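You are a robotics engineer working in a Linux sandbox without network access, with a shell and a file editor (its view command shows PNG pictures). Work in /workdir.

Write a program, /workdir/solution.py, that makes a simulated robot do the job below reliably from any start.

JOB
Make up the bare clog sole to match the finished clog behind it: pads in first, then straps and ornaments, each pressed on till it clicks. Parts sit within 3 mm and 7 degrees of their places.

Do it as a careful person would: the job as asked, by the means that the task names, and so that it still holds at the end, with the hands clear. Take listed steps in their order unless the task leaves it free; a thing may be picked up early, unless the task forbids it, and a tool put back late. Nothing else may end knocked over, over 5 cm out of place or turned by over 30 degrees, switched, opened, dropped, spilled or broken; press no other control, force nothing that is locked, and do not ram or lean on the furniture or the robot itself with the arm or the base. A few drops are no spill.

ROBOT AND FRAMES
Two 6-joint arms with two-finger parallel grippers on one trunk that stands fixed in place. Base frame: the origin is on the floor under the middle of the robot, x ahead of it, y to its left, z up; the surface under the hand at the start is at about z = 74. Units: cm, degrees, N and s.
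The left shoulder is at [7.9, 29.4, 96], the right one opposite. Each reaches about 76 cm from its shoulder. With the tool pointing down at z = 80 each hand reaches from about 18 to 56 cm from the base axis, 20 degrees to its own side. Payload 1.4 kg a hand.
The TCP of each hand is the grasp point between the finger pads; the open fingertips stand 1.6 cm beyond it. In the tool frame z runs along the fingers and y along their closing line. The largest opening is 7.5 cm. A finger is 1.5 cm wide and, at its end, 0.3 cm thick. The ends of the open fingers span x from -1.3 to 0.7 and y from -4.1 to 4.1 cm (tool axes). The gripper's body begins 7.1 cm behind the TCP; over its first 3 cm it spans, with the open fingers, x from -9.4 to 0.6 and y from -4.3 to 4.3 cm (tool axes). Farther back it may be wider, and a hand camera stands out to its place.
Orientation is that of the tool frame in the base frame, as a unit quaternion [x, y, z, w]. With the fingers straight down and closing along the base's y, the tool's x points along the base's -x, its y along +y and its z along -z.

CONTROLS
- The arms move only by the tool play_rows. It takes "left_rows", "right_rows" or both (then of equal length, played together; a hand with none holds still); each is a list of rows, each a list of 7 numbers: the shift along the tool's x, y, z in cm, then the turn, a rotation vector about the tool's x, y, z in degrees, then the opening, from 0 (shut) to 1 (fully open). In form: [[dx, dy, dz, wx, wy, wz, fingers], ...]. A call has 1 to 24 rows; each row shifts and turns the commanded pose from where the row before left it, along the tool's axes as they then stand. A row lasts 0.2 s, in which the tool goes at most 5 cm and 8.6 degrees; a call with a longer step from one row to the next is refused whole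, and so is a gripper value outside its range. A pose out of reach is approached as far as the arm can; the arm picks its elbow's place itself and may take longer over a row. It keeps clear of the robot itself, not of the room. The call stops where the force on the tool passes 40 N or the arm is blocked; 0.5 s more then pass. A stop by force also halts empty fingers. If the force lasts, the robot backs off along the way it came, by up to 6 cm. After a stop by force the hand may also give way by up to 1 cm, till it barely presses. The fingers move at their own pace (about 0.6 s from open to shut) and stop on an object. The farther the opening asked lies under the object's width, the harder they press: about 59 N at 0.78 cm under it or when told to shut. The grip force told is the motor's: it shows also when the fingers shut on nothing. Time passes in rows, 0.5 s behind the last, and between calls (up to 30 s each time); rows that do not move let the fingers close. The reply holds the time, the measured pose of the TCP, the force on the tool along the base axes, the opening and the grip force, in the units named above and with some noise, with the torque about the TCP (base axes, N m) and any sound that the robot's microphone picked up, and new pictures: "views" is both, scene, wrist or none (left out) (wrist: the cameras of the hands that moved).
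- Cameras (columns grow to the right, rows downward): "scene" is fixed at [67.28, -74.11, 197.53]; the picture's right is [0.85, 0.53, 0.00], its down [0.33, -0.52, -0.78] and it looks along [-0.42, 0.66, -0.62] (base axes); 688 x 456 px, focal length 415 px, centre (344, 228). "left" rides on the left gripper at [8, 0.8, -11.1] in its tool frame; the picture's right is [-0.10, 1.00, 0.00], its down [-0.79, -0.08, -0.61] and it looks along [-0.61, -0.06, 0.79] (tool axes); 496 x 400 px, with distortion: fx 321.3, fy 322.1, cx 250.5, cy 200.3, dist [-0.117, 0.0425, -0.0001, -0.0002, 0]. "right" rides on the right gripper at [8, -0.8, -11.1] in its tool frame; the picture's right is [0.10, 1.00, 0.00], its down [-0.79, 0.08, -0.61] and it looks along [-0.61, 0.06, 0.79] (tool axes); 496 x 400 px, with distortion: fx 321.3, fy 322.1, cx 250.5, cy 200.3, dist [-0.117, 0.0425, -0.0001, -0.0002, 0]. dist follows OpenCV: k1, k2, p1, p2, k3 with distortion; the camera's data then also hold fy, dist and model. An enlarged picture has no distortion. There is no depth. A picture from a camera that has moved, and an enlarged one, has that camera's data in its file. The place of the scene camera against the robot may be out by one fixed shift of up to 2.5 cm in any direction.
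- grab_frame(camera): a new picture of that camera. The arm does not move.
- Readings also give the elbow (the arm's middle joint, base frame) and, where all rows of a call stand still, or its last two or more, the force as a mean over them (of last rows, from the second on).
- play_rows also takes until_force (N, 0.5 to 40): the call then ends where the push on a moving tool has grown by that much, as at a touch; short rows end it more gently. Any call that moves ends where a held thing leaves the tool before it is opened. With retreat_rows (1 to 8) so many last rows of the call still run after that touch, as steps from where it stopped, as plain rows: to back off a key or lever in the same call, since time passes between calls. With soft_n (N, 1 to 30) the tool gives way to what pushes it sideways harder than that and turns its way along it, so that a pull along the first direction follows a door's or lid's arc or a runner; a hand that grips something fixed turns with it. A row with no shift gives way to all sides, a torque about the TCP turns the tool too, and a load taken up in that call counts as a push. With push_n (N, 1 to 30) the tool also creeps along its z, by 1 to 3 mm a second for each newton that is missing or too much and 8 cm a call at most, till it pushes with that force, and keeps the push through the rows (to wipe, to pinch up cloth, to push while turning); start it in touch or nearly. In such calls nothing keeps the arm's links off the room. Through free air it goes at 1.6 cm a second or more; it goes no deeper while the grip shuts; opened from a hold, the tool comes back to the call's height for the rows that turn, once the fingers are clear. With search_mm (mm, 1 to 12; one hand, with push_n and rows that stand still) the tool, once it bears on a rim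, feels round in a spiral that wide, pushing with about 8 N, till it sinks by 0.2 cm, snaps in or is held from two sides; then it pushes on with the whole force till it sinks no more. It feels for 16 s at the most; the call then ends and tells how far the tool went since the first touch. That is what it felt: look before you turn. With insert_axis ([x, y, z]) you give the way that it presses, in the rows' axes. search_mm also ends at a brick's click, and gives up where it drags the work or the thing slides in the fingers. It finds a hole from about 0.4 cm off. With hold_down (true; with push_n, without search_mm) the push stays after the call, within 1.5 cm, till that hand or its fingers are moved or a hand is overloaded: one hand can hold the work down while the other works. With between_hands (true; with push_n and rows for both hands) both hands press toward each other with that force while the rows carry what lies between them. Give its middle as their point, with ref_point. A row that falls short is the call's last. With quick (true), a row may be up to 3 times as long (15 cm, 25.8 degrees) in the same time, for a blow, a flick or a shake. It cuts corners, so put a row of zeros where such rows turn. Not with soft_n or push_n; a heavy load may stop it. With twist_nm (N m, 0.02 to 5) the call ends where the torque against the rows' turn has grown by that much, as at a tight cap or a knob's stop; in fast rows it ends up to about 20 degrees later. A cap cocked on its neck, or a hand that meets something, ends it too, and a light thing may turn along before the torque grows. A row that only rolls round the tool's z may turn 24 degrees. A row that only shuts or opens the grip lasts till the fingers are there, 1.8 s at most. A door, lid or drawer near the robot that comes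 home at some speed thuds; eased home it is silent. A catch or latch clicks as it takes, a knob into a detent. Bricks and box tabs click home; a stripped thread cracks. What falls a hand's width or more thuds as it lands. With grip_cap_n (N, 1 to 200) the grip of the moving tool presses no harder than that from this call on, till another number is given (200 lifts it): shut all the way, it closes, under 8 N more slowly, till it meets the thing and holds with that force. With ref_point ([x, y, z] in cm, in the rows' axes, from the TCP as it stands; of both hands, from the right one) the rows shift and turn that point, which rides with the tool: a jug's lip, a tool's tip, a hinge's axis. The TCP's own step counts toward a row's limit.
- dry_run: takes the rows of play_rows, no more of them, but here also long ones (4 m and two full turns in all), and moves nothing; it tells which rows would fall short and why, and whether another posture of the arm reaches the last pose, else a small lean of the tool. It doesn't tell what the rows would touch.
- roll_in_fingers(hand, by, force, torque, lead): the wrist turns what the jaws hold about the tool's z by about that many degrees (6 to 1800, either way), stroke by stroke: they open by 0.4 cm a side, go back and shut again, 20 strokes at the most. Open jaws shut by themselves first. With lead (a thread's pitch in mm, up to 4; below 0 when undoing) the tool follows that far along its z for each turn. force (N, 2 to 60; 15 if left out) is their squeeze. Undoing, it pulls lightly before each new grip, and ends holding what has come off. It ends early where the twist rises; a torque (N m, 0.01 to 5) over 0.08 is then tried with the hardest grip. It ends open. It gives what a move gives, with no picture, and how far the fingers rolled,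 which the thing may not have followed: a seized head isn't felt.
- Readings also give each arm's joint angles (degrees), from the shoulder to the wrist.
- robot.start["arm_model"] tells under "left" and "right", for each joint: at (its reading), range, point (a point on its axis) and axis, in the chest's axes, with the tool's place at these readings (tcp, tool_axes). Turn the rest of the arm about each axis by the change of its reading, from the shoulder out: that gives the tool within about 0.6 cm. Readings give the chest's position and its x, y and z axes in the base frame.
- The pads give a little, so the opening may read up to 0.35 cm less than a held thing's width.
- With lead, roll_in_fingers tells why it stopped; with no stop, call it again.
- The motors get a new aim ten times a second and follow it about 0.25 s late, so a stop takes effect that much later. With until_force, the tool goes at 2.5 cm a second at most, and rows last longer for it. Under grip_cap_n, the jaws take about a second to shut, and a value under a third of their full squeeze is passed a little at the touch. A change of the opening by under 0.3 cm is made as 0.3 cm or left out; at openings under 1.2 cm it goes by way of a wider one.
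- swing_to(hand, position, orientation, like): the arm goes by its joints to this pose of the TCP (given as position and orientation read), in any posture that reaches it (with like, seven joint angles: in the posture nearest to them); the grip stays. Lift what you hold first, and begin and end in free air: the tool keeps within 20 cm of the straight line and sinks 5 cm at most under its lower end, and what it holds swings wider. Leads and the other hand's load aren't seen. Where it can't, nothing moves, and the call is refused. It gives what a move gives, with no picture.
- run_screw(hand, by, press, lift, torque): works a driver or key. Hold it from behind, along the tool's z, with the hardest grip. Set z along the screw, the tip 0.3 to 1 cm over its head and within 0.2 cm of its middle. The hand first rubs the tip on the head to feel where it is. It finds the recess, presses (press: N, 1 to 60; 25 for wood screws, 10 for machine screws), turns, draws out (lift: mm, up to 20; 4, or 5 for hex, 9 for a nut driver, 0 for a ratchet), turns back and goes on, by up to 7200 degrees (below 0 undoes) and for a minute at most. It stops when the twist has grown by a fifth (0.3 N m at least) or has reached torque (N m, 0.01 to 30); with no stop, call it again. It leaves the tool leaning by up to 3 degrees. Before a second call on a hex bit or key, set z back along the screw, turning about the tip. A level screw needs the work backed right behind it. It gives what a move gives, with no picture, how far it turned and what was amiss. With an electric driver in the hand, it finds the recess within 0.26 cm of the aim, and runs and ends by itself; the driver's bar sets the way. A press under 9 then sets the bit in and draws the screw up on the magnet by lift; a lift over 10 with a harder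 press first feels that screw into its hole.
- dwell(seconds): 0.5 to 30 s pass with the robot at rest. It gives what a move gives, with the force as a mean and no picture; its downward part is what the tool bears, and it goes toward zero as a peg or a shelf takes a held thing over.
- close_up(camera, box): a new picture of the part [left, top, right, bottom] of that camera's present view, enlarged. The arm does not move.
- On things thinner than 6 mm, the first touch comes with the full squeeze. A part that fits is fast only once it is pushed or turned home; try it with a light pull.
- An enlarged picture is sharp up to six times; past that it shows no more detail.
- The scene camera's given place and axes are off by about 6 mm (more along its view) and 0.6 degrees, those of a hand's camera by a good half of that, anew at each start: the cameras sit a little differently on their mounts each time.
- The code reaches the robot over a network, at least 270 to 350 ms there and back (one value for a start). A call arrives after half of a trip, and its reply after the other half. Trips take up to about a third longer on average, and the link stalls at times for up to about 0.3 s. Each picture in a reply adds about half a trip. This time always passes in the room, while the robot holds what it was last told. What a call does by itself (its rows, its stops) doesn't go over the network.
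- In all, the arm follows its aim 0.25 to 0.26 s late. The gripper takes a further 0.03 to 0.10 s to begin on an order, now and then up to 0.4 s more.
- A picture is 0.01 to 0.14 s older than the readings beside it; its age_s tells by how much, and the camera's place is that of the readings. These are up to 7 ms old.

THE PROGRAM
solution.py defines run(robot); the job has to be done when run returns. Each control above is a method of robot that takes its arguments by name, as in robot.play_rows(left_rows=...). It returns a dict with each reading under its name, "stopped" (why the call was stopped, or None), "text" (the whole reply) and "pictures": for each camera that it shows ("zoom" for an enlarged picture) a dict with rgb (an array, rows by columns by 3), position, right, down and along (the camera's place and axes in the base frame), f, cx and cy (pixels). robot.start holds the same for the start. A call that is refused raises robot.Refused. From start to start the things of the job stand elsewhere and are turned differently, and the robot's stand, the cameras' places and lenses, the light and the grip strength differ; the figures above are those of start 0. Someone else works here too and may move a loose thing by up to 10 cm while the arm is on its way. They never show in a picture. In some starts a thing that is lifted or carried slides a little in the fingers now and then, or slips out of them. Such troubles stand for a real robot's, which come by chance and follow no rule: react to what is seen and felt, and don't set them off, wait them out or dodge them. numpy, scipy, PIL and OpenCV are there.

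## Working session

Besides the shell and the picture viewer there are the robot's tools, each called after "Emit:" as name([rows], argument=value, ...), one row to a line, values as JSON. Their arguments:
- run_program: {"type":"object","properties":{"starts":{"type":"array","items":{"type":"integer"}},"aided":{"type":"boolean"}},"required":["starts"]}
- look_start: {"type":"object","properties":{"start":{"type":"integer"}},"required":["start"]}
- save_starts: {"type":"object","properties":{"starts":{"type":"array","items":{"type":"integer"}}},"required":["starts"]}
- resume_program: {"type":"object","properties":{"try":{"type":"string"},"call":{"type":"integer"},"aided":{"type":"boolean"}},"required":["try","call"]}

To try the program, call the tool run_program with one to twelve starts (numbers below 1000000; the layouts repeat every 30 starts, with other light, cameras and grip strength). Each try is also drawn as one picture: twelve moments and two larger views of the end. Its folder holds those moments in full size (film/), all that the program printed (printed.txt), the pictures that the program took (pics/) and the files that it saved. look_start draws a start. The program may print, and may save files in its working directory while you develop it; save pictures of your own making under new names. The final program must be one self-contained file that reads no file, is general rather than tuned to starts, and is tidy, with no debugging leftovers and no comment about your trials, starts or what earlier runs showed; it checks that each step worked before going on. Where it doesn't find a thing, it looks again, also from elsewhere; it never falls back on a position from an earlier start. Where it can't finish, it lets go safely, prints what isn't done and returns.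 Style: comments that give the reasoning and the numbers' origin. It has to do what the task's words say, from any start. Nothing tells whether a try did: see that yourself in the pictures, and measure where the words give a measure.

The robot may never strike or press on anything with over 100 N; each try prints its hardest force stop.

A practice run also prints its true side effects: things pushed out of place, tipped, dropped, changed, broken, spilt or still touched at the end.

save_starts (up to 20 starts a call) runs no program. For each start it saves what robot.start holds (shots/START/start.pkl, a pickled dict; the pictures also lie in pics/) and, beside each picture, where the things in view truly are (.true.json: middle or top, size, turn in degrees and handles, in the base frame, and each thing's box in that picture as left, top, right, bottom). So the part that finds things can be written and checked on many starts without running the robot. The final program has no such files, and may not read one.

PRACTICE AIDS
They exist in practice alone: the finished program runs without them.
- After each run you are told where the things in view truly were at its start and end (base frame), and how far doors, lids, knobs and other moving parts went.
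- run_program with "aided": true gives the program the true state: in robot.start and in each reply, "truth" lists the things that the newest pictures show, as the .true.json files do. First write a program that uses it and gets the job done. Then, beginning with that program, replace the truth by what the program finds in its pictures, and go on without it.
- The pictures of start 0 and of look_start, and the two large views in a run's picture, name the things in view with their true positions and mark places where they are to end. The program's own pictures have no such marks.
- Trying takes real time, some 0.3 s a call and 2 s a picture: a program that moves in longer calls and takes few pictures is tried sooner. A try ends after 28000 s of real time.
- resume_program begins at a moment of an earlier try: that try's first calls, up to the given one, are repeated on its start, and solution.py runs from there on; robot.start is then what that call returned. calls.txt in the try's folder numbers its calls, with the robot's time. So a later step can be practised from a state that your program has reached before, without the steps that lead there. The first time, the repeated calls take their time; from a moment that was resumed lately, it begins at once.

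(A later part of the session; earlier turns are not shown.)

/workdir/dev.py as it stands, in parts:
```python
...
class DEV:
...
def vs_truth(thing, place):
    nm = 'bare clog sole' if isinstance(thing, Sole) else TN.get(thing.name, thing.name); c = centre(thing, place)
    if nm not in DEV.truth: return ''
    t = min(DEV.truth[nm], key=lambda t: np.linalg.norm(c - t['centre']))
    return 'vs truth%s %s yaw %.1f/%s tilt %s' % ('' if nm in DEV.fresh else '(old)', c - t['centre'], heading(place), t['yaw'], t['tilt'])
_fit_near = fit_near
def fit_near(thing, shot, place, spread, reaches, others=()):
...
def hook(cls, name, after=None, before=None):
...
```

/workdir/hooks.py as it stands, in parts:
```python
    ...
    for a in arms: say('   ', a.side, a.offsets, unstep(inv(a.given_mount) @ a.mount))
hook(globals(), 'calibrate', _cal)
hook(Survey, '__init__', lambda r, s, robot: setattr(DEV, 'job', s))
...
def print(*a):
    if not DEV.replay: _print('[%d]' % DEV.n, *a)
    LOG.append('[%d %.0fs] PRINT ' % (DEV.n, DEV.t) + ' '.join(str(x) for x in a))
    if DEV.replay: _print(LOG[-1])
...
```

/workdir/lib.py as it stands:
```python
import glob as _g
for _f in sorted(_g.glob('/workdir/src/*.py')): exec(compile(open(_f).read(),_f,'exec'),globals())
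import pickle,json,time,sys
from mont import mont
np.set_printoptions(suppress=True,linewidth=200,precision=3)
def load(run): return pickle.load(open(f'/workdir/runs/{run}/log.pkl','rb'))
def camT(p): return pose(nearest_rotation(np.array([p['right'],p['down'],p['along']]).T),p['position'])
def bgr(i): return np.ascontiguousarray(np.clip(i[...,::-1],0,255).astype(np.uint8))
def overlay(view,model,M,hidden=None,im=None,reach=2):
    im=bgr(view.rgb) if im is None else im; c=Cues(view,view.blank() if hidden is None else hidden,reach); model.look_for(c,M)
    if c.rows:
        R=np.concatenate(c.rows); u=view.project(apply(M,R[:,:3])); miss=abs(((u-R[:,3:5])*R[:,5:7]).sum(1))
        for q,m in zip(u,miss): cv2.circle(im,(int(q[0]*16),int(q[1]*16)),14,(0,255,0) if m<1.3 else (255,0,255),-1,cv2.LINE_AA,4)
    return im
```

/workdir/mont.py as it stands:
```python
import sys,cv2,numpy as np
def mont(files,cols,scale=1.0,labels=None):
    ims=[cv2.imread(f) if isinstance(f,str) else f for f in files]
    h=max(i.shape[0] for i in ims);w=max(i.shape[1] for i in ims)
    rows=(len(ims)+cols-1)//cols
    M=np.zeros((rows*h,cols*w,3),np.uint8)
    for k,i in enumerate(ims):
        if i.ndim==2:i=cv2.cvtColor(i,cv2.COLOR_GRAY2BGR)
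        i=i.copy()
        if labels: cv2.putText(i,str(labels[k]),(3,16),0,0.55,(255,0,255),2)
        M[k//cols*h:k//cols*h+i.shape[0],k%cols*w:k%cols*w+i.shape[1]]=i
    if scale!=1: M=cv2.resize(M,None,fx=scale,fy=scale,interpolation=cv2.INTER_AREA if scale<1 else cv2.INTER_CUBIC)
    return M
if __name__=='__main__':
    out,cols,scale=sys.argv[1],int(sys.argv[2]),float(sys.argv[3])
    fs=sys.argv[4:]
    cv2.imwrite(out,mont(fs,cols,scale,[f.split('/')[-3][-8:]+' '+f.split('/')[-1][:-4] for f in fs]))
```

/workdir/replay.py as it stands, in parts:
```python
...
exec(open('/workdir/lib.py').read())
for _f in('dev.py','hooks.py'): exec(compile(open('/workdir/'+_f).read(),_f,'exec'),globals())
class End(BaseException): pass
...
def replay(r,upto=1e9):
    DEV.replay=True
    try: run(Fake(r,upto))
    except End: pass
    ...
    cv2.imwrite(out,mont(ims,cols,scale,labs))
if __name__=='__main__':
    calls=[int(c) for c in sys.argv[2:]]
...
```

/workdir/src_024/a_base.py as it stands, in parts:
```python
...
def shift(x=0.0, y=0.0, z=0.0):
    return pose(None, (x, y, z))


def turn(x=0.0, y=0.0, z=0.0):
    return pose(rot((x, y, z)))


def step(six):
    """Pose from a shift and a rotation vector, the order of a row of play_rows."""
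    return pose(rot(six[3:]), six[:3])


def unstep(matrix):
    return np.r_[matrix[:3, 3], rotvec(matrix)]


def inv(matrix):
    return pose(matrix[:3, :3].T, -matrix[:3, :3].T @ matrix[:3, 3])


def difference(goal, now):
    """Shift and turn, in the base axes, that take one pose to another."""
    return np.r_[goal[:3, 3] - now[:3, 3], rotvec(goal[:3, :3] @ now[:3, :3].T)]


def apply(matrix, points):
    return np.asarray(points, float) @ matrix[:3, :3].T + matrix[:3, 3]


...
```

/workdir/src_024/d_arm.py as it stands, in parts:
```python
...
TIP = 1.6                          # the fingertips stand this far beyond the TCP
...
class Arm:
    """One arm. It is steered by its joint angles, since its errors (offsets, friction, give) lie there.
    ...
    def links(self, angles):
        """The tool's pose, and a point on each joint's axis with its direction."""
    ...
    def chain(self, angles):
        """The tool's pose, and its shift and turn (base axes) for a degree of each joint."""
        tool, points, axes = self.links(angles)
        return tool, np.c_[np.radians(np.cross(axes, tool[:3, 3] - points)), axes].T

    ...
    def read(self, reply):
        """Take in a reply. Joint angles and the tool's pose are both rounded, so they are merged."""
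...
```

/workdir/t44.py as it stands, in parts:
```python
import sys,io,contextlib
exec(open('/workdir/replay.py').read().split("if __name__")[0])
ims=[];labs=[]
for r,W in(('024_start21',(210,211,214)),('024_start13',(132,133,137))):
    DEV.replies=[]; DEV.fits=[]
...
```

View /workdir/v/a.png

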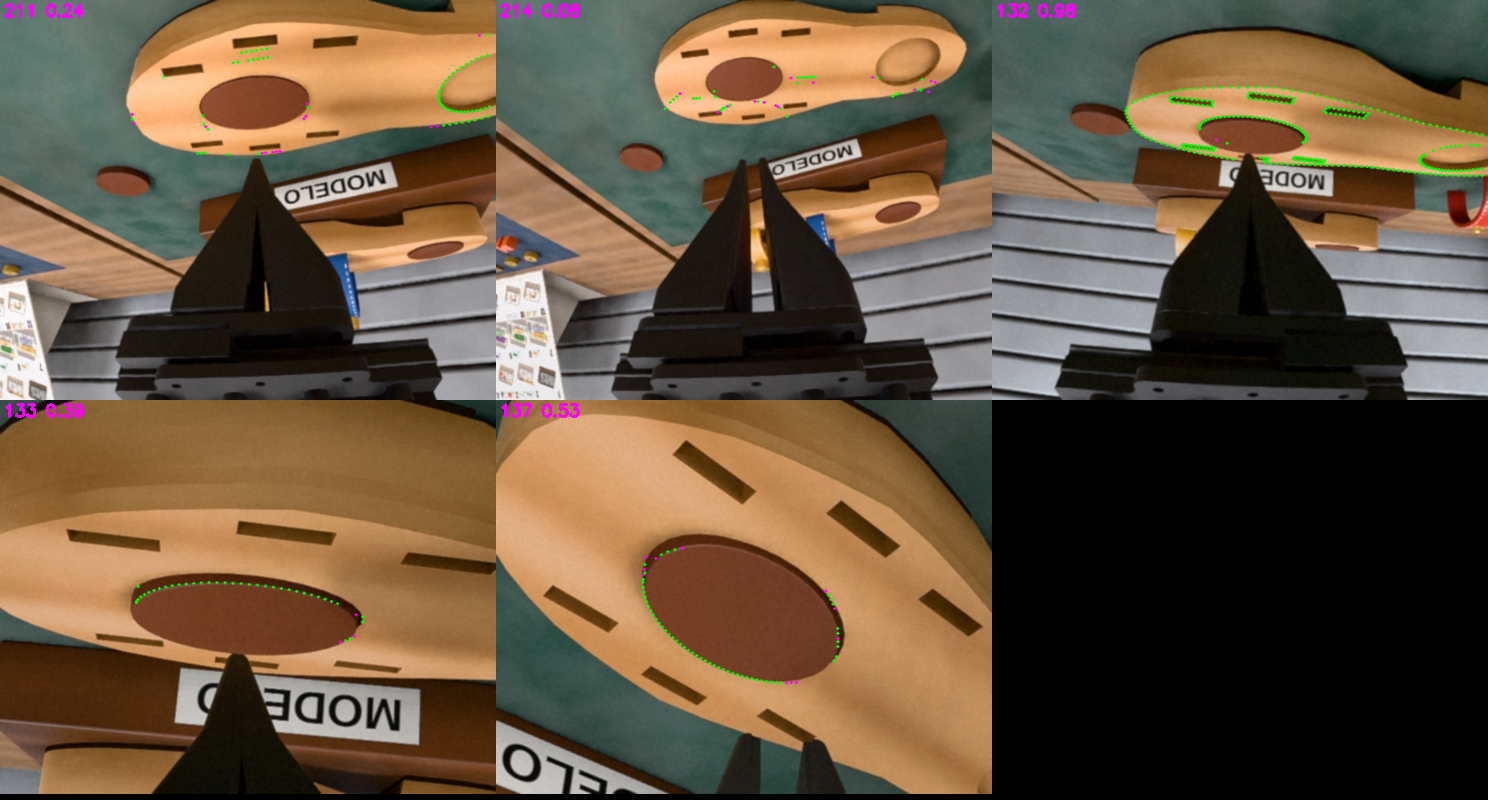

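```bash
cd /workdir; cat > t45.py <<'E'
import pickle,sys,re,glob
for run in sys.argv[1:]:
  for d in sorted(glob.glob(f'runs/{run}*')):
    R=pickle.load(open(d+'/replies.pkl','rb')); L=open(d+'/log.txt').read().split('\n')
    for i,l in enumerate(L):
        m=re.match(r'\[(\d+) .*IN (\w+) (strap|ornament)',l)
        if m:
            n=int(m[1]); end=[int(re.match(r'\[(\d+)',k)[1]) for k in L[i:] if 'MEASURE' in k or 'PRINT' in k][0]; s=[];last=None
            for j in range(n,end+1):
                t=[t for t in R[j][2].get('truth') or [] if m[2] in t['name'] and t['centre'][2]>77]
                side=[k for k in R[j][1] if k.endswith('_rows')]
                if t and side and j<end-3:
                    t=max(t,key=lambda t:t['centre'][2]) if m[2]=='brass' and len(t)>1 else t[0]
                    s.append('%.1f:%.0f%s'%(t['centre'][2],R[j][2][side[0][:-5]+'_wrist_force'][2],'*' if R[j][2].get('heard') else ''))
            print(d[5:],m[2],' '.join(s[-9:]))
E
python3 t45.py 024_start25 020_start0 021_start21; python3 - <<'E'
import json,glob
d=json.load(open(glob.glob('/workdir/shots/16/pics/*scene.true.json')[0])); d=d if isinstance(d,list) else d.get('things',d)
for t in d:
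    if 'pad' in t['name'] or 'finished' in t['name'] or 'yellow' in t['name']: print(t)
E
```

```text
024_start25 yellow 78.7:3 78.7:5 78.7:6 78.7:9 78.7:11 78.7:16 78.6:17* 78.6:-0 78.6:-0
024_start25 red 79.3:4 79.3:6 79.3:11 79.3:13 79.3:15 79.3:18 79.2:21* 79.2:-0 79.3:-1
024_start25 blue 79.9:3 79.9:4 79.9:7 79.9:11 79.9:12 79.9:15 79.8:18* 79.8:2 79.8:3
024_start25 brass 80.9:-0 80.9:1 80.9:1 80.9:2 80.9:3 80.9:6 80.8:8* 80.8:2 80.8:1
024_start25 flower 82.0:1 82.0:1 82.0:4 82.0:6 81.9:6* 81.9:3 81.9:-2
024_start25 brass 83.3:1 83.2:2 83.2:3 83.2:6 83.1:6* 83.1:-2 83.1:-1
020_start0 yellow 78.7:3 78.7:4 78.7:3 78.7:8 78.7:10 78.6:14* 78.6:-1
020_start0 red 79.3:2 79.3:4 79.3:6 79.3:10 79.3:10 79.3:15 79.3:16 79.2:19* 79.2:2
020_start0 blue 80.3:1 80.0:-1 79.9:4 79.9:6 79.9:6 79.9:10 79.8:12* 79.8:0
020_start0 brass 80.8:4* 80.8:2
020_start0 flower 82.0:2 82.0:2 82.0:3 82.0:3 82.0:6 81.9:8* 81.9:3
020_start0 brass 83.2:1 83.2:4 83.2:7 83.2:10 83.1:13* 83.1:2
021_start21 yellow 78.7:2 78.7:2 78.7:2 78.7:3 78.7:5 78.7:9 78.7:13 78.6:15* 78.6:3
021_start21 red 79.3:1 79.3:2 79.3:2 79.3:3 79.3:6 79.3:9 79.3:12 79.2:16* 79.2:2
021_start21 blue 79.9:4 79.9:7 79.9:10 79.9:13 79.9:16 79.8:18* 79.8:-0 79.8:-2 79.8:0
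021_start21 brass 80.9:3 80.9:3 80.9:6 80.9:9 80.9:11 80.8:16* 80.8:1
021_start21 flower 81.9:2 81.9:0 81.9:-1
021_start21 brass 83.2:1 83.2:2 83.2:1 83.2:2 83.2:3 83.2:4 83.1:7* 83.1:0
{'name': 'round clog pad', 'centre': [38.9, -16.4, 74.4], 'size': [5.0, 4.2, 0.8], 'yaw': -89.0, 'tilt': 0, 'foot_top_z': [74.0, 74.8], 'box': [88, 268, 99, 276]}
{'name': 'long clog pad', 'centre': [30.3, -17.5, 74.4], 'size': [6.2, 4.0, 0.8], 'yaw': -71.0, 'tilt': 0, 'foot_top_z': [74.0, 74.8], 'box': [106, 258, 118, 265]}
{'name': 'yellow clog strap', 'centre': [40.2, 28.7, 76.2], 'size': [2.0, 6.4, 4.4], 'yaw': -75.0, 'tilt': 0, 'foot_top_z': [74.0, 78.4], 'box': [132, 312, 150, 329]}
{'name': 'finished clog', 'centre': [57.8, 5.5, 82.8], 'size': [25.0, 9.5, 9.6], 'yaw': -90.0, 'tilt': 0, 'foot_top_z': [78.0, 87.6], 'box': [39, 290, 82, 334]}
```

```bash
cd /workdir; cat > t46.py <<'E'
"""collect (joints, true camera pose) from sole fits of aided runs"""
import sys,io,contextlib,os
src=sys.argv[1]
import glob as _g
_gg=_g.glob; _g.glob=lambda p:_gg(p.replace('/src/',f'/{src}/'))
code=open('/workdir/replay.py').read().split("if __name__")[0].replace("for _f in('dev.py','hooks.py'): exec(compile(open('/workdir/'+_f).read(),_f,'exec'),globals())","exec(open('/workdir/dev.py').read()); hook(Survey, '__init__', lambda r, s, robot: setattr(DEV, 'job', s))")
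exec(code)
def say(*a): pass
D=[];FF=[]
def post(r,thing,shot,*a,**k):
    if thing is DEV.job.bench.sole and r.score>.85 and r.count>150 and 'bare clog sole' in DEV.fresh:
        t=DEV.truth['bare clog sole'][0]; D.append(dict(n=DEV.n,side=shot.arm.side,q=shot.joints.copy(),fit=r.pose,centre=t['centre'],yaw=t['yaw'],load=shot.arm.load,lead=shot.arm.aim-shot.arm.q))
hook(globals(),'fit_near',post)
def cal(r,arms,s,ff): FF[:]=[(a.side,f.pose) for a,f in ff]; DEV.cal=DEV.n
hook(globals(),'calibrate',cal)
out=pickle.load(open('/workdir/k.pkl','rb')) if os.path.exists('/workdir/k.pkl') else {}
for run_ in sys.argv[2:]:
    DEV.replies=[]; D=[]; DEV.fits=[]
    with contextlib.redirect_stdout(io.StringIO()): replay(run_,420 if run_ in('024_start21','024_start13') else 1e9)
    st=dict(DEV.replies[0][2]); st['pictures']={k:{a:b for a,b in p.items() if a!='rgb'} for k,p in st['pictures'].items()}
    out[run_]=dict(start=st,D=D,FF=list(FF),cal=DEV.cal); print(run_,len(D),DEV.cal,DEV.n)
pickle.dump(out,open('/workdir/k.pkl','wb'))
E
python3 t46.py src_024 024_start13 024_start19 024_start21 024_start25; python3 t46.py src_021 021_start19 021_start21 021_start24 021_start25 020_start0 020_start2 020_start3; grep -A2 calib runs/024_start21/log.txt runs/021_start21/log.txt -h | cut -c1-250
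```

```text
024_start13 20 42 420
024_start19 15 52 285
024_start21 19 40 420
024_start25 53 40 701
021_start19 15 44 67
021_start21 51 42 889
021_start24 88 38 1081
021_start25 20 42 180
020_start0 15 38 41
020_start2 15 38 41
020_start3 14 38 37
[40 62s] calib miss 0.13 n 14 scores [1.0, 0.99, 0.98, 1.0, 1.0, 0.98, 1.0, 0.96, 0.97, 0.98, 0.96, 0.99, 1.0, 1.0] fing [0.87, 0.89] vs truth [ 1.94 -2.26  0.  ] yaw -109.1/-107.0 tilt 0
[40 62s]     left [ 1.24  0.36 -1.25 -4.   -2.51  1.27] [-0.33  0.16 -0.01  0.02 -0.19 -0.34]
[40 62s]     right [-2.56  0.56 -0.74  1.22 -0.2  -3.33] [-0.21  0.39  0.57 -0.02  0.06  0.06]
--
[42 64s] calib miss 0.14 n 14 scores [1.0, 0.99, 0.98, 1.0, 1.0, 0.98, 1.0, 0.97, 0.96, 0.98, 0.96, 1.0, 1.0, 1.0] fing [0.87, 0.84] vs truth [ 1.94 -2.26  0.  ] yaw -109.0/-107.0 tilt 0
[42 64s]     left [ 1.23  0.36 -1.26 -3.97 -2.5   1.35] [-0.33  0.15 -0.01 -0.02 -0.17 -0.34]
[42 64s]     right [-2.56  0.39 -0.39  0.95 -0.23 -3.39] [-0.22  0.4   0.59  0.03  0.13  0.05]
```

```bash
cd /workdir; cat > t47.py <<'E'
from lib import *
np.set_printoptions(precision=2)
K=pickle.load(open('k.pkl','rb'))
class Rb: pass
def grav(arm,q):
    tool,pts,ax=arm.links(q); g=[]
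    masses=[(0.5*(pts[1]+pts[2]),1.0,2),(0.5*(pts[2]+pts[3]),1.0,3),(pts[3],.6,3),(apply(tool,(-2,0,-12)),1.0,6)]
    return np.array([sum(np.cross((p-pts[j])/100,(0,0,-9.81*m))@ax[j] for p,m,upto in masses if j<upto) for j in range(6)])
data=[]
for name,k in K.items():
    r=Rb(); r.start=k['start']; arms={s:Arm(r,s) for s in('left','right')}
    D=[d for d in k['D'] if d['centre']==k['D'][0]['centre'] and d['load']<2.5]
    for d in D: d['g']=grav(arms[d['side']],d['q'])
    data.append((name,arms,D,k['FF']))
def fit(arms,D,FF,c,truth=True,verbose=False):
    spread=np.r_[[3.0]*6,[.35]*3,[.4]*3]; noise=np.array([0.05,0.05,0.05,0.17,0.17,0.12]); c0=D[0]['centre']
    def res(x):
        M={}
        for s,v in zip(arms,x[3:].reshape(2,12)*spread): M[s]=(v[:6],arms[s].given_mount@step(v[6:]))
        sole=shift(c0[0]+x[0],c0[1]+x[1],77.4)@turn(z=D[0]['yaw']+x[2])
        out=[unstep(inv(sole)@arms[d['side']].chain(d['q']+M[d['side']][0]+c*d['g'])[0]@M[d['side']][1]@d['fit'])/noise for d in D]
        out+=[unstep(shift(z=-TIP)@M[s][1]@f@shift(z=TIP))/(.015,.015,.015,.5,.5,.3) for s,f in FF]
        return np.concatenate(out+[x[3:],x[:3]/((.1,.1,.3) if truth else 100)])
    r=least_squares(res,np.zeros(27),loss='soft_l1',f_scale=2.,max_nfev=15); L=res(r.x)[:6*len(D)].reshape(-1,6)*noise
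    return r.cost,r.x[:3],r.x[3:].reshape(2,12)*spread,L
if __name__=='__main__':
  for name,arms,D,FF in data:
    if name in('021_start19','024_start21','021_start25'): continue
    for truth in (True,False):
        cost,s,V,L=fit(arms,D,FF,np.zeros(6),truth)
        print(name,len(D),truth,'cost %.0f'%cost,'rms',np.sqrt((L**2).mean(0)),'L',V[0,:6],'R',V[1,:6],s)
    cost,s,V,L=fit(arms,D,FF,np.zeros(6),True)
    for i,sd in enumerate(arms):
        E=np.array([difference(arms[sd].chain(d['q']+V[i,:6])[0],arms[sd].chain(d['q'])[0]) for d in D if d['side']==sd]); print('    tcp err',sd,np.sqrt((E**2).mean(0)))
E
python3 t47.py
```

```text
024_start13 20 True cost 35 rms [0.04 0.03 0.06 0.1  0.09 0.06] L [ 0.67  0.27 -0.39  0.46  1.49 -1.14] R [-0.4   0.1   0.24  0.55 -0.21  2.6 ] [0.02 0.13 0.33]
024_start13 20 False cost 33 rms [0.04 0.03 0.06 0.09 0.09 0.06] L [ 0.58  0.13 -0.16  0.41  1.52 -1.08] R [-0.29  0.21  0.05  0.61 -0.21  2.59] [-0.02  0.25  0.46]
    tcp err left [0.09 0.07 0.12 1.78 0.38 1.26]
    tcp err right [0.17 0.32 0.32 0.91 1.29 2.48]
024_start19 15 True cost 65 rms [0.04 0.03 0.05 0.08 0.12 0.06] L [ 1.34 -0.1  -0.31 -3.28  0.87  0.73] R [-1.28  0.7  -0.85  0.32  0.23 -0.56] [ 1.18 -0.84 -1.6 ]
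024_start19 15 False cost 24 rms [0.03 0.03 0.04 0.09 0.12 0.06] L [ 1.54  0.06 -0.52 -3.28  0.86  0.68] R [-1.49  0.42 -0.41  0.2   0.21 -0.59] [ 1.2  -1.08 -1.85]
    tcp err left [0.99 1.36 0.49 1.39 3.5  0.45]
    tcp err right [0.89 0.88 0.17 0.46 0.15 0.88]
024_start25 31 True cost 119 rms [0.05 0.06 0.05 0.12 0.1  0.07] L [-2.04  0.25 -0.04  2.25  1.25  0.17] R [ 2.83  0.07 -0.61 -3.08  1.59 -0.37] [-0.24  2.04  2.23]
024_start25 31 False cost 69 rms [0.05 0.06 0.06 0.12 0.11 0.07] L [-2.03  0.22  0.02  2.24  1.28  0.11] R [ 2.87  0.02 -0.51 -3.16  1.58 -0.36] [-0.27  2.06  2.19]
    tcp err left [0.34 2.24 0.38 1.91 1.88 2.61]
    tcp err right [0.57 2.56 0.74 1.44 3.68 2.46]
021_start21 41 True cost 237 rms [0.05 0.09 0.07 0.13 0.09 0.15] L [ 1.17  0.48 -1.22 -4.01 -2.45  1.77] R [-2.66  0.61 -0.77  1.07 -0.34 -3.84] [ 2.04 -2.23 -1.71]
021_start21 41 False cost 147 rms [0.05 0.09 0.06 0.13 0.09 0.15] L [ 1.4   0.61 -1.48 -3.92 -2.46  1.74] R [-2.81  0.29 -0.23  0.9  -0.3  -3.71] [ 2.07 -2.48 -1.96]
    tcp err left [1.5  2.45 0.78 4.24 3.7  0.83]
    tcp err right [1.67 2.17 0.32 2.08 0.75 0.64]
021_start24 29 True cost 52 rms [0.04 0.06 0.04 0.1  0.07 0.06] L [-0.05  0.31 -0.24  0.84  0.48 -1.78] R [-0.56  0.26 -0.02  0.93 -0.92  3.1 ] [-0.12  0.23 -0.3 ]
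021_start24 29 False cost 48 rms [0.04 0.06 0.04 0.1  0.07 0.06] L [-0.11  0.22 -0.1   0.82  0.48 -1.81] R [-0.49  0.32 -0.12  0.96 -0.92  3.14] [-0.15  0.31 -0.25]
    tcp err left [0.15 0.4  0.2  1.43 0.5  1.41]
    tcp err right [0.25 0.27 0.37 1.36 1.79 2.89]
020_start0 15 True cost 90 rms [0.05 0.05 0.09 0.26 0.18 0.11] L [-2.58 -0.31  0.66 -0.19 -2.51  0.23] R [ 1.13  0.15 -0.53 -2.77  0.12  0.02] [0.29 1.01 2.02]
020_start0 15 False cost 56 rms [0.05 0.05 0.08 0.26 0.17 0.11] L [-2.91 -0.35  0.71 -0.2  -2.51  0.29] R [ 1.21  0.63 -1.29 -2.54  0.09 -0.3 ] [0.36 1.25 2.41]
    tcp err left [0.2  0.9  0.19 2.22 1.12 2.33]
    tcp err right [0.35 1.59 0.46 2.23 2.23 1.07]
020_start2 15 True cost 45 rms [0.03 0.04 0.05 0.1  0.09 0.07] L [ 0.12  0.02 -0.11 -1.28 -0.5  -4.52] R [-1.04 -0.12  0.25 -0.64 -2.39 -0.47] [0.63 0.14 0.25]
020_start2 15 False cost 30 rms [0.03 0.03 0.05 0.09 0.09 0.07] L [-0.02  0.01 -0.14 -1.26 -0.51 -4.56] R [-1.02  0.13 -0.13 -0.54 -2.41 -0.53] [0.69 0.25 0.34]
    tcp err left [0.6  0.22 0.14 0.78 1.79 4.44]
    tcp err right [0.32 0.11 0.16 1.79 1.03 0.35]
020_start3 14 True cost 176 rms [0.19 0.15 0.06 0.19 0.17 0.09] L [ 0.38  0.01 -0.91 -1.34  1.58 -2.24] R [-0.29 -0.36  0.29 -1.67 -1.4  -4.15] [1.17 0.52 0.08]
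020_start3 14 False cost 153 rms [0.16 0.14 0.06 0.13 0.18 0.06] L [ 0.33 -0.04 -0.88 -1.4   1.57 -2.42] R [-0.33  0.07 -0.43 -1.35 -1.39 -4.22] [1.21 0.55 0.1 ]
    tcp err left [1.   0.22 0.52 1.47 2.65 2.16]
    tcp err right [0.45 0.29 0.34 0.99 1.8  3.91]
```

```bash
cd /workdir; cat > t48.py <<'E'
from t47 import *
def fit2(arms,D,FF,c,extra=(0,0,0,0,0,0),links=0.0,truth=True):
    spread=np.r_[[3.0]*6,[.35]*3,[.4]*3,extra]; noise=np.array([0.05,0.05,0.05,0.17,0.17,0.12]); c0=D[0]['centre']
    def res(x):
        M={}
        for s,v in zip(arms,x[3:].reshape(2,-1)*spread): M[s]=(v[:6],arms[s].given_mount@step(v[6:12]),shift(*arms[s].points[0])@step(v[12:18])@shift(*-arms[s].points[0]))
        k=(.003,.003,.03) if truth else (1,1,1)
        sole=shift(c0[0]+x[0]*k[0],c0[1]+x[1]*k[1],77.4)@turn(z=D[0]['yaw']+x[2]*k[2])
        out=[unstep(inv(sole)@M[d['side']][2]@arms[d['side']].chain(d['q']+M[d['side']][0]+c*d['g'])[0]@M[d['side']][1]@d['fit'])/noise for d in D]
        out+=[unstep(shift(z=-TIP)@M[s][1]@f@shift(z=TIP))/(.015,.015,.015,.5,.5,.3) for s,f in FF]
        return np.concatenate(out+[x[3:],x[:3]/10])
    r=least_squares(res,np.zeros(39),max_nfev=10); L=res(r.x)[:6*len(D)].reshape(-1,6)*noise
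    return r.cost,r.x[:3],r.x[3:].reshape(2,-1)*spread,L
if __name__=='__main__':
  for name,arms,D,FF in data:
    if name not in('021_start21','024_start25','024_start19','020_start2'): continue
    print(name, arms['left'].axes[0],arms['right'].axes[0],K[name]['start']['chest position'])
    for extra in ((0,)*6,(1,1,1,0,0,0),(1,1,1,1,1,0)):
        cost,s,V,L=fit2(arms,D,FF,np.zeros(6),extra)
        print('  cost %.0f'%cost,'rms',np.sqrt((L**2).mean(0)),'\n     L',V[0],'\n     R',V[1])
E
python3 t48.py
```

```text
024_start19 [ 0.  0. -1.] [0. 0. 1.] [0.01, 0.0, 96.0]
  cost 347 rms [0.16 0.12 0.16 0.27 0.27 0.1 ] 
     L [ 1.09 -1.62  1.72 -3.33  0.99  0.69  0.16  0.06  0.09 -0.26  0.03  0.18 -0.   -0.   -0.    0.   -0.   -0.  ] 
     R [-0.19  0.21 -0.06  0.09  0.36  0.45  0.37 -0.27 -0.25  0.08  0.24 -0.2   0.    0.    0.    0.    0.    0.  ]
  cost 20 rms [0.02 0.02 0.04 0.09 0.1  0.06] 
     L [-0.24  0.31 -0.2  -3.78  0.84  0.67  0.14  0.11  0.16 -0.2   0.14  0.15 -1.91 -0.44  0.33  0.    0.    0.  ] 
     R [-0.    0.54 -0.1  -0.19  0.17 -0.84  0.34 -0.28 -0.25  0.02  0.26  0.15 -0.23 -0.21  0.23  0.    0.    0.  ]
  cost 17 rms [0.02 0.02 0.04 0.07 0.07 0.05] 
     L [-0.29  0.88 -0.25 -3.87  0.8   0.6   0.15  0.13  0.16 -0.13  0.12  0.13 -1.95 -0.45  0.31 -0.19 -0.48  0.  ] 
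     R [ 0.2   0.61 -0.09 -0.19  0.06 -0.54  0.34 -0.28 -0.25  0.04  0.26  0.14 -0.09 -0.38  0.21 -0.14 -0.23  0.  ]
024_start25 [ 0.  0. -1.] [0. 0. 1.] [0.01, 0.01, 96.01]
  cost 467 rms [0.13 0.13 0.09 0.32 0.2  0.1 ] 
     L [-0.18  0.77 -0.82  2.1   1.24  0.64 -0.07  0.07 -0.12  0.26 -0.07  0.61 -0.    0.   -0.   -0.   -0.   -0.  ] 
     R [ 1.91 -2.5   3.48 -4.14  1.93  0.77  0.33 -0.09 -0.65 -0.05  0.62 -0.18  0.    0.    0.    0.    0.    0.  ]
  cost 71 rms [0.05 0.06 0.05 0.12 0.08 0.07] 
     L [ 0.13  0.36  0.21  1.99  1.26  0.17 -0.09 -0.08 -0.2  -0.09  0.15  0.1   0.84 -0.28  0.21  0.    0.    0.  ] 
     R [ 0.45  0.16 -1.04 -2.78  1.5  -0.69  0.36 -0.07 -0.59 -0.07  0.37  0.19 -1.67 -0.08 -0.13  0.    0.    0.  ]
  cost 62 rms [0.04 0.05 0.05 0.1  0.09 0.07] 
     L [ 0.08  0.98  0.11  1.98  1.23  0.13 -0.09 -0.05 -0.2   0.02  0.13  0.11  0.8  -0.3   0.12 -0.19 -0.6  -0.  ] 
     R [ 0.61  1.24 -1.2  -3.1   1.35 -0.41  0.36 -0.05 -0.59 -0.01  0.36  0.2  -1.62 -0.33  0.1   0.22 -0.67  0.  ]
021_start21 [ 0.  0. -1.] [0. 0. 1.] [0.02, -0.01, 96.0]
  cost 1603 rms [0.16 0.19 0.18 0.24 0.23 0.17] 
     L [-0.37 -2.    2.82 -4.85 -2.29  2.2  -0.35 -0.12 -0.32 -0.64 -0.29 -0.01  0.   -0.    0.    0.    0.   -0.  ] 
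     R [-0.9   1.4  -2.02  1.34 -0.38 -3.92 -0.22  0.41  0.62  0.08  0.04  0.23  0.    0.    0.    0.    0.    0.  ]
  cost 138 rms [0.05 0.06 0.05 0.13 0.1  0.15] 
     L [-0.55  1.14 -1.08 -4.72 -2.51  1.77 -0.35  0.14 -0.02 -0.04 -0.14 -0.17 -2.53  0.6   0.64  0.   -0.   -0.  ] 
     R [-0.4   0.6  -0.32  0.67 -0.21 -3.22 -0.22  0.4   0.59  0.04  0.14  0.   -0.23  0.17  0.2   0.    0.    0.  ]
  cost 109 rms [0.04 0.05 0.04 0.1  0.08 0.15] 
     L [-0.48  1.92 -1.23 -4.77 -2.63  1.94 -0.33  0.19 -0.01  0.11 -0.17 -0.27 -2.57  0.67  0.54  0.14 -0.81 -0.  ] 
     R [-0.53 -0.41 -0.14  0.92 -0.09 -3.48 -0.22  0.38  0.59 -0.02  0.14 -0.01 -0.27  0.37  0.03 -0.23  0.65  0.  ]
020_start2 [ 0.  0. -1.] [0. 0. 1.] [-0.0, -0.02, 96.01]
  cost 103 rms [0.08 0.08 0.08 0.17 0.11 0.07] 
     L [ 0.48 -0.61  0.57 -1.19 -0.46 -4.38  0.09  0.22 -0.64 -0.09  0.07 -0.01  0.    0.   -0.    0.   -0.   -0.  ] 
     R [-0.83 -1.17  2.   -1.27 -2.32  0.14 -0.14 -0.04  0.62  0.08  0.14 -0.28  0.    0.    0.    0.    0.    0.  ]
  cost 24 rms [0.03 0.03 0.04 0.09 0.08 0.07] 
     L [ 0.17  0.19  0.23 -1.77 -0.52 -4.73  0.1   0.23 -0.61 -0.09  0.06 -0.02 -0.67 -0.07  0.35 -0.    0.   -0.  ] 
     R [-1.44  0.24 -0.46 -0.31 -2.45 -0.57 -0.14 -0.04  0.64  0.06  0.08 -0.07 -1.01  0.05 -0.06  0.    0.    0.  ]
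  cost 21 rms [0.03 0.03 0.04 0.08 0.07 0.06] 
     L [ 0.23  0.54  0.21 -1.84 -0.61 -4.66  0.1   0.24 -0.61 -0.06  0.05 -0.05 -0.67 -0.    0.35  0.04 -0.34  0.  ] 
     R [-1.29  0.43 -0.52 -0.35 -2.52 -0.36 -0.14 -0.04  0.64  0.07  0.09 -0.06 -0.92 -0.09 -0.03 -0.06 -0.2   0.  ]
```

```bash
cd /workdir && wc -l src/*.py && cat build.sh
```

```text
  118 src/a_base.py
  254 src/b_vision.py
  199 src/c_models.py
  350 src/d_arm.py
  117 src/e_find.py
  302 src/f_plan.py
  246 src/g_survey.py
  292 src/h_job.py
 1878 total
#!/bin/sh
# ./build.sh -> final program ; ./build.sh dev -> with logging harness
cd /workdir
if [ "$1" = dev ]; then cat src/*.py dev.py hooks.py > solution.py; else cat src/*.py > solution.py; fi
python3 -m py_compile solution.py
```

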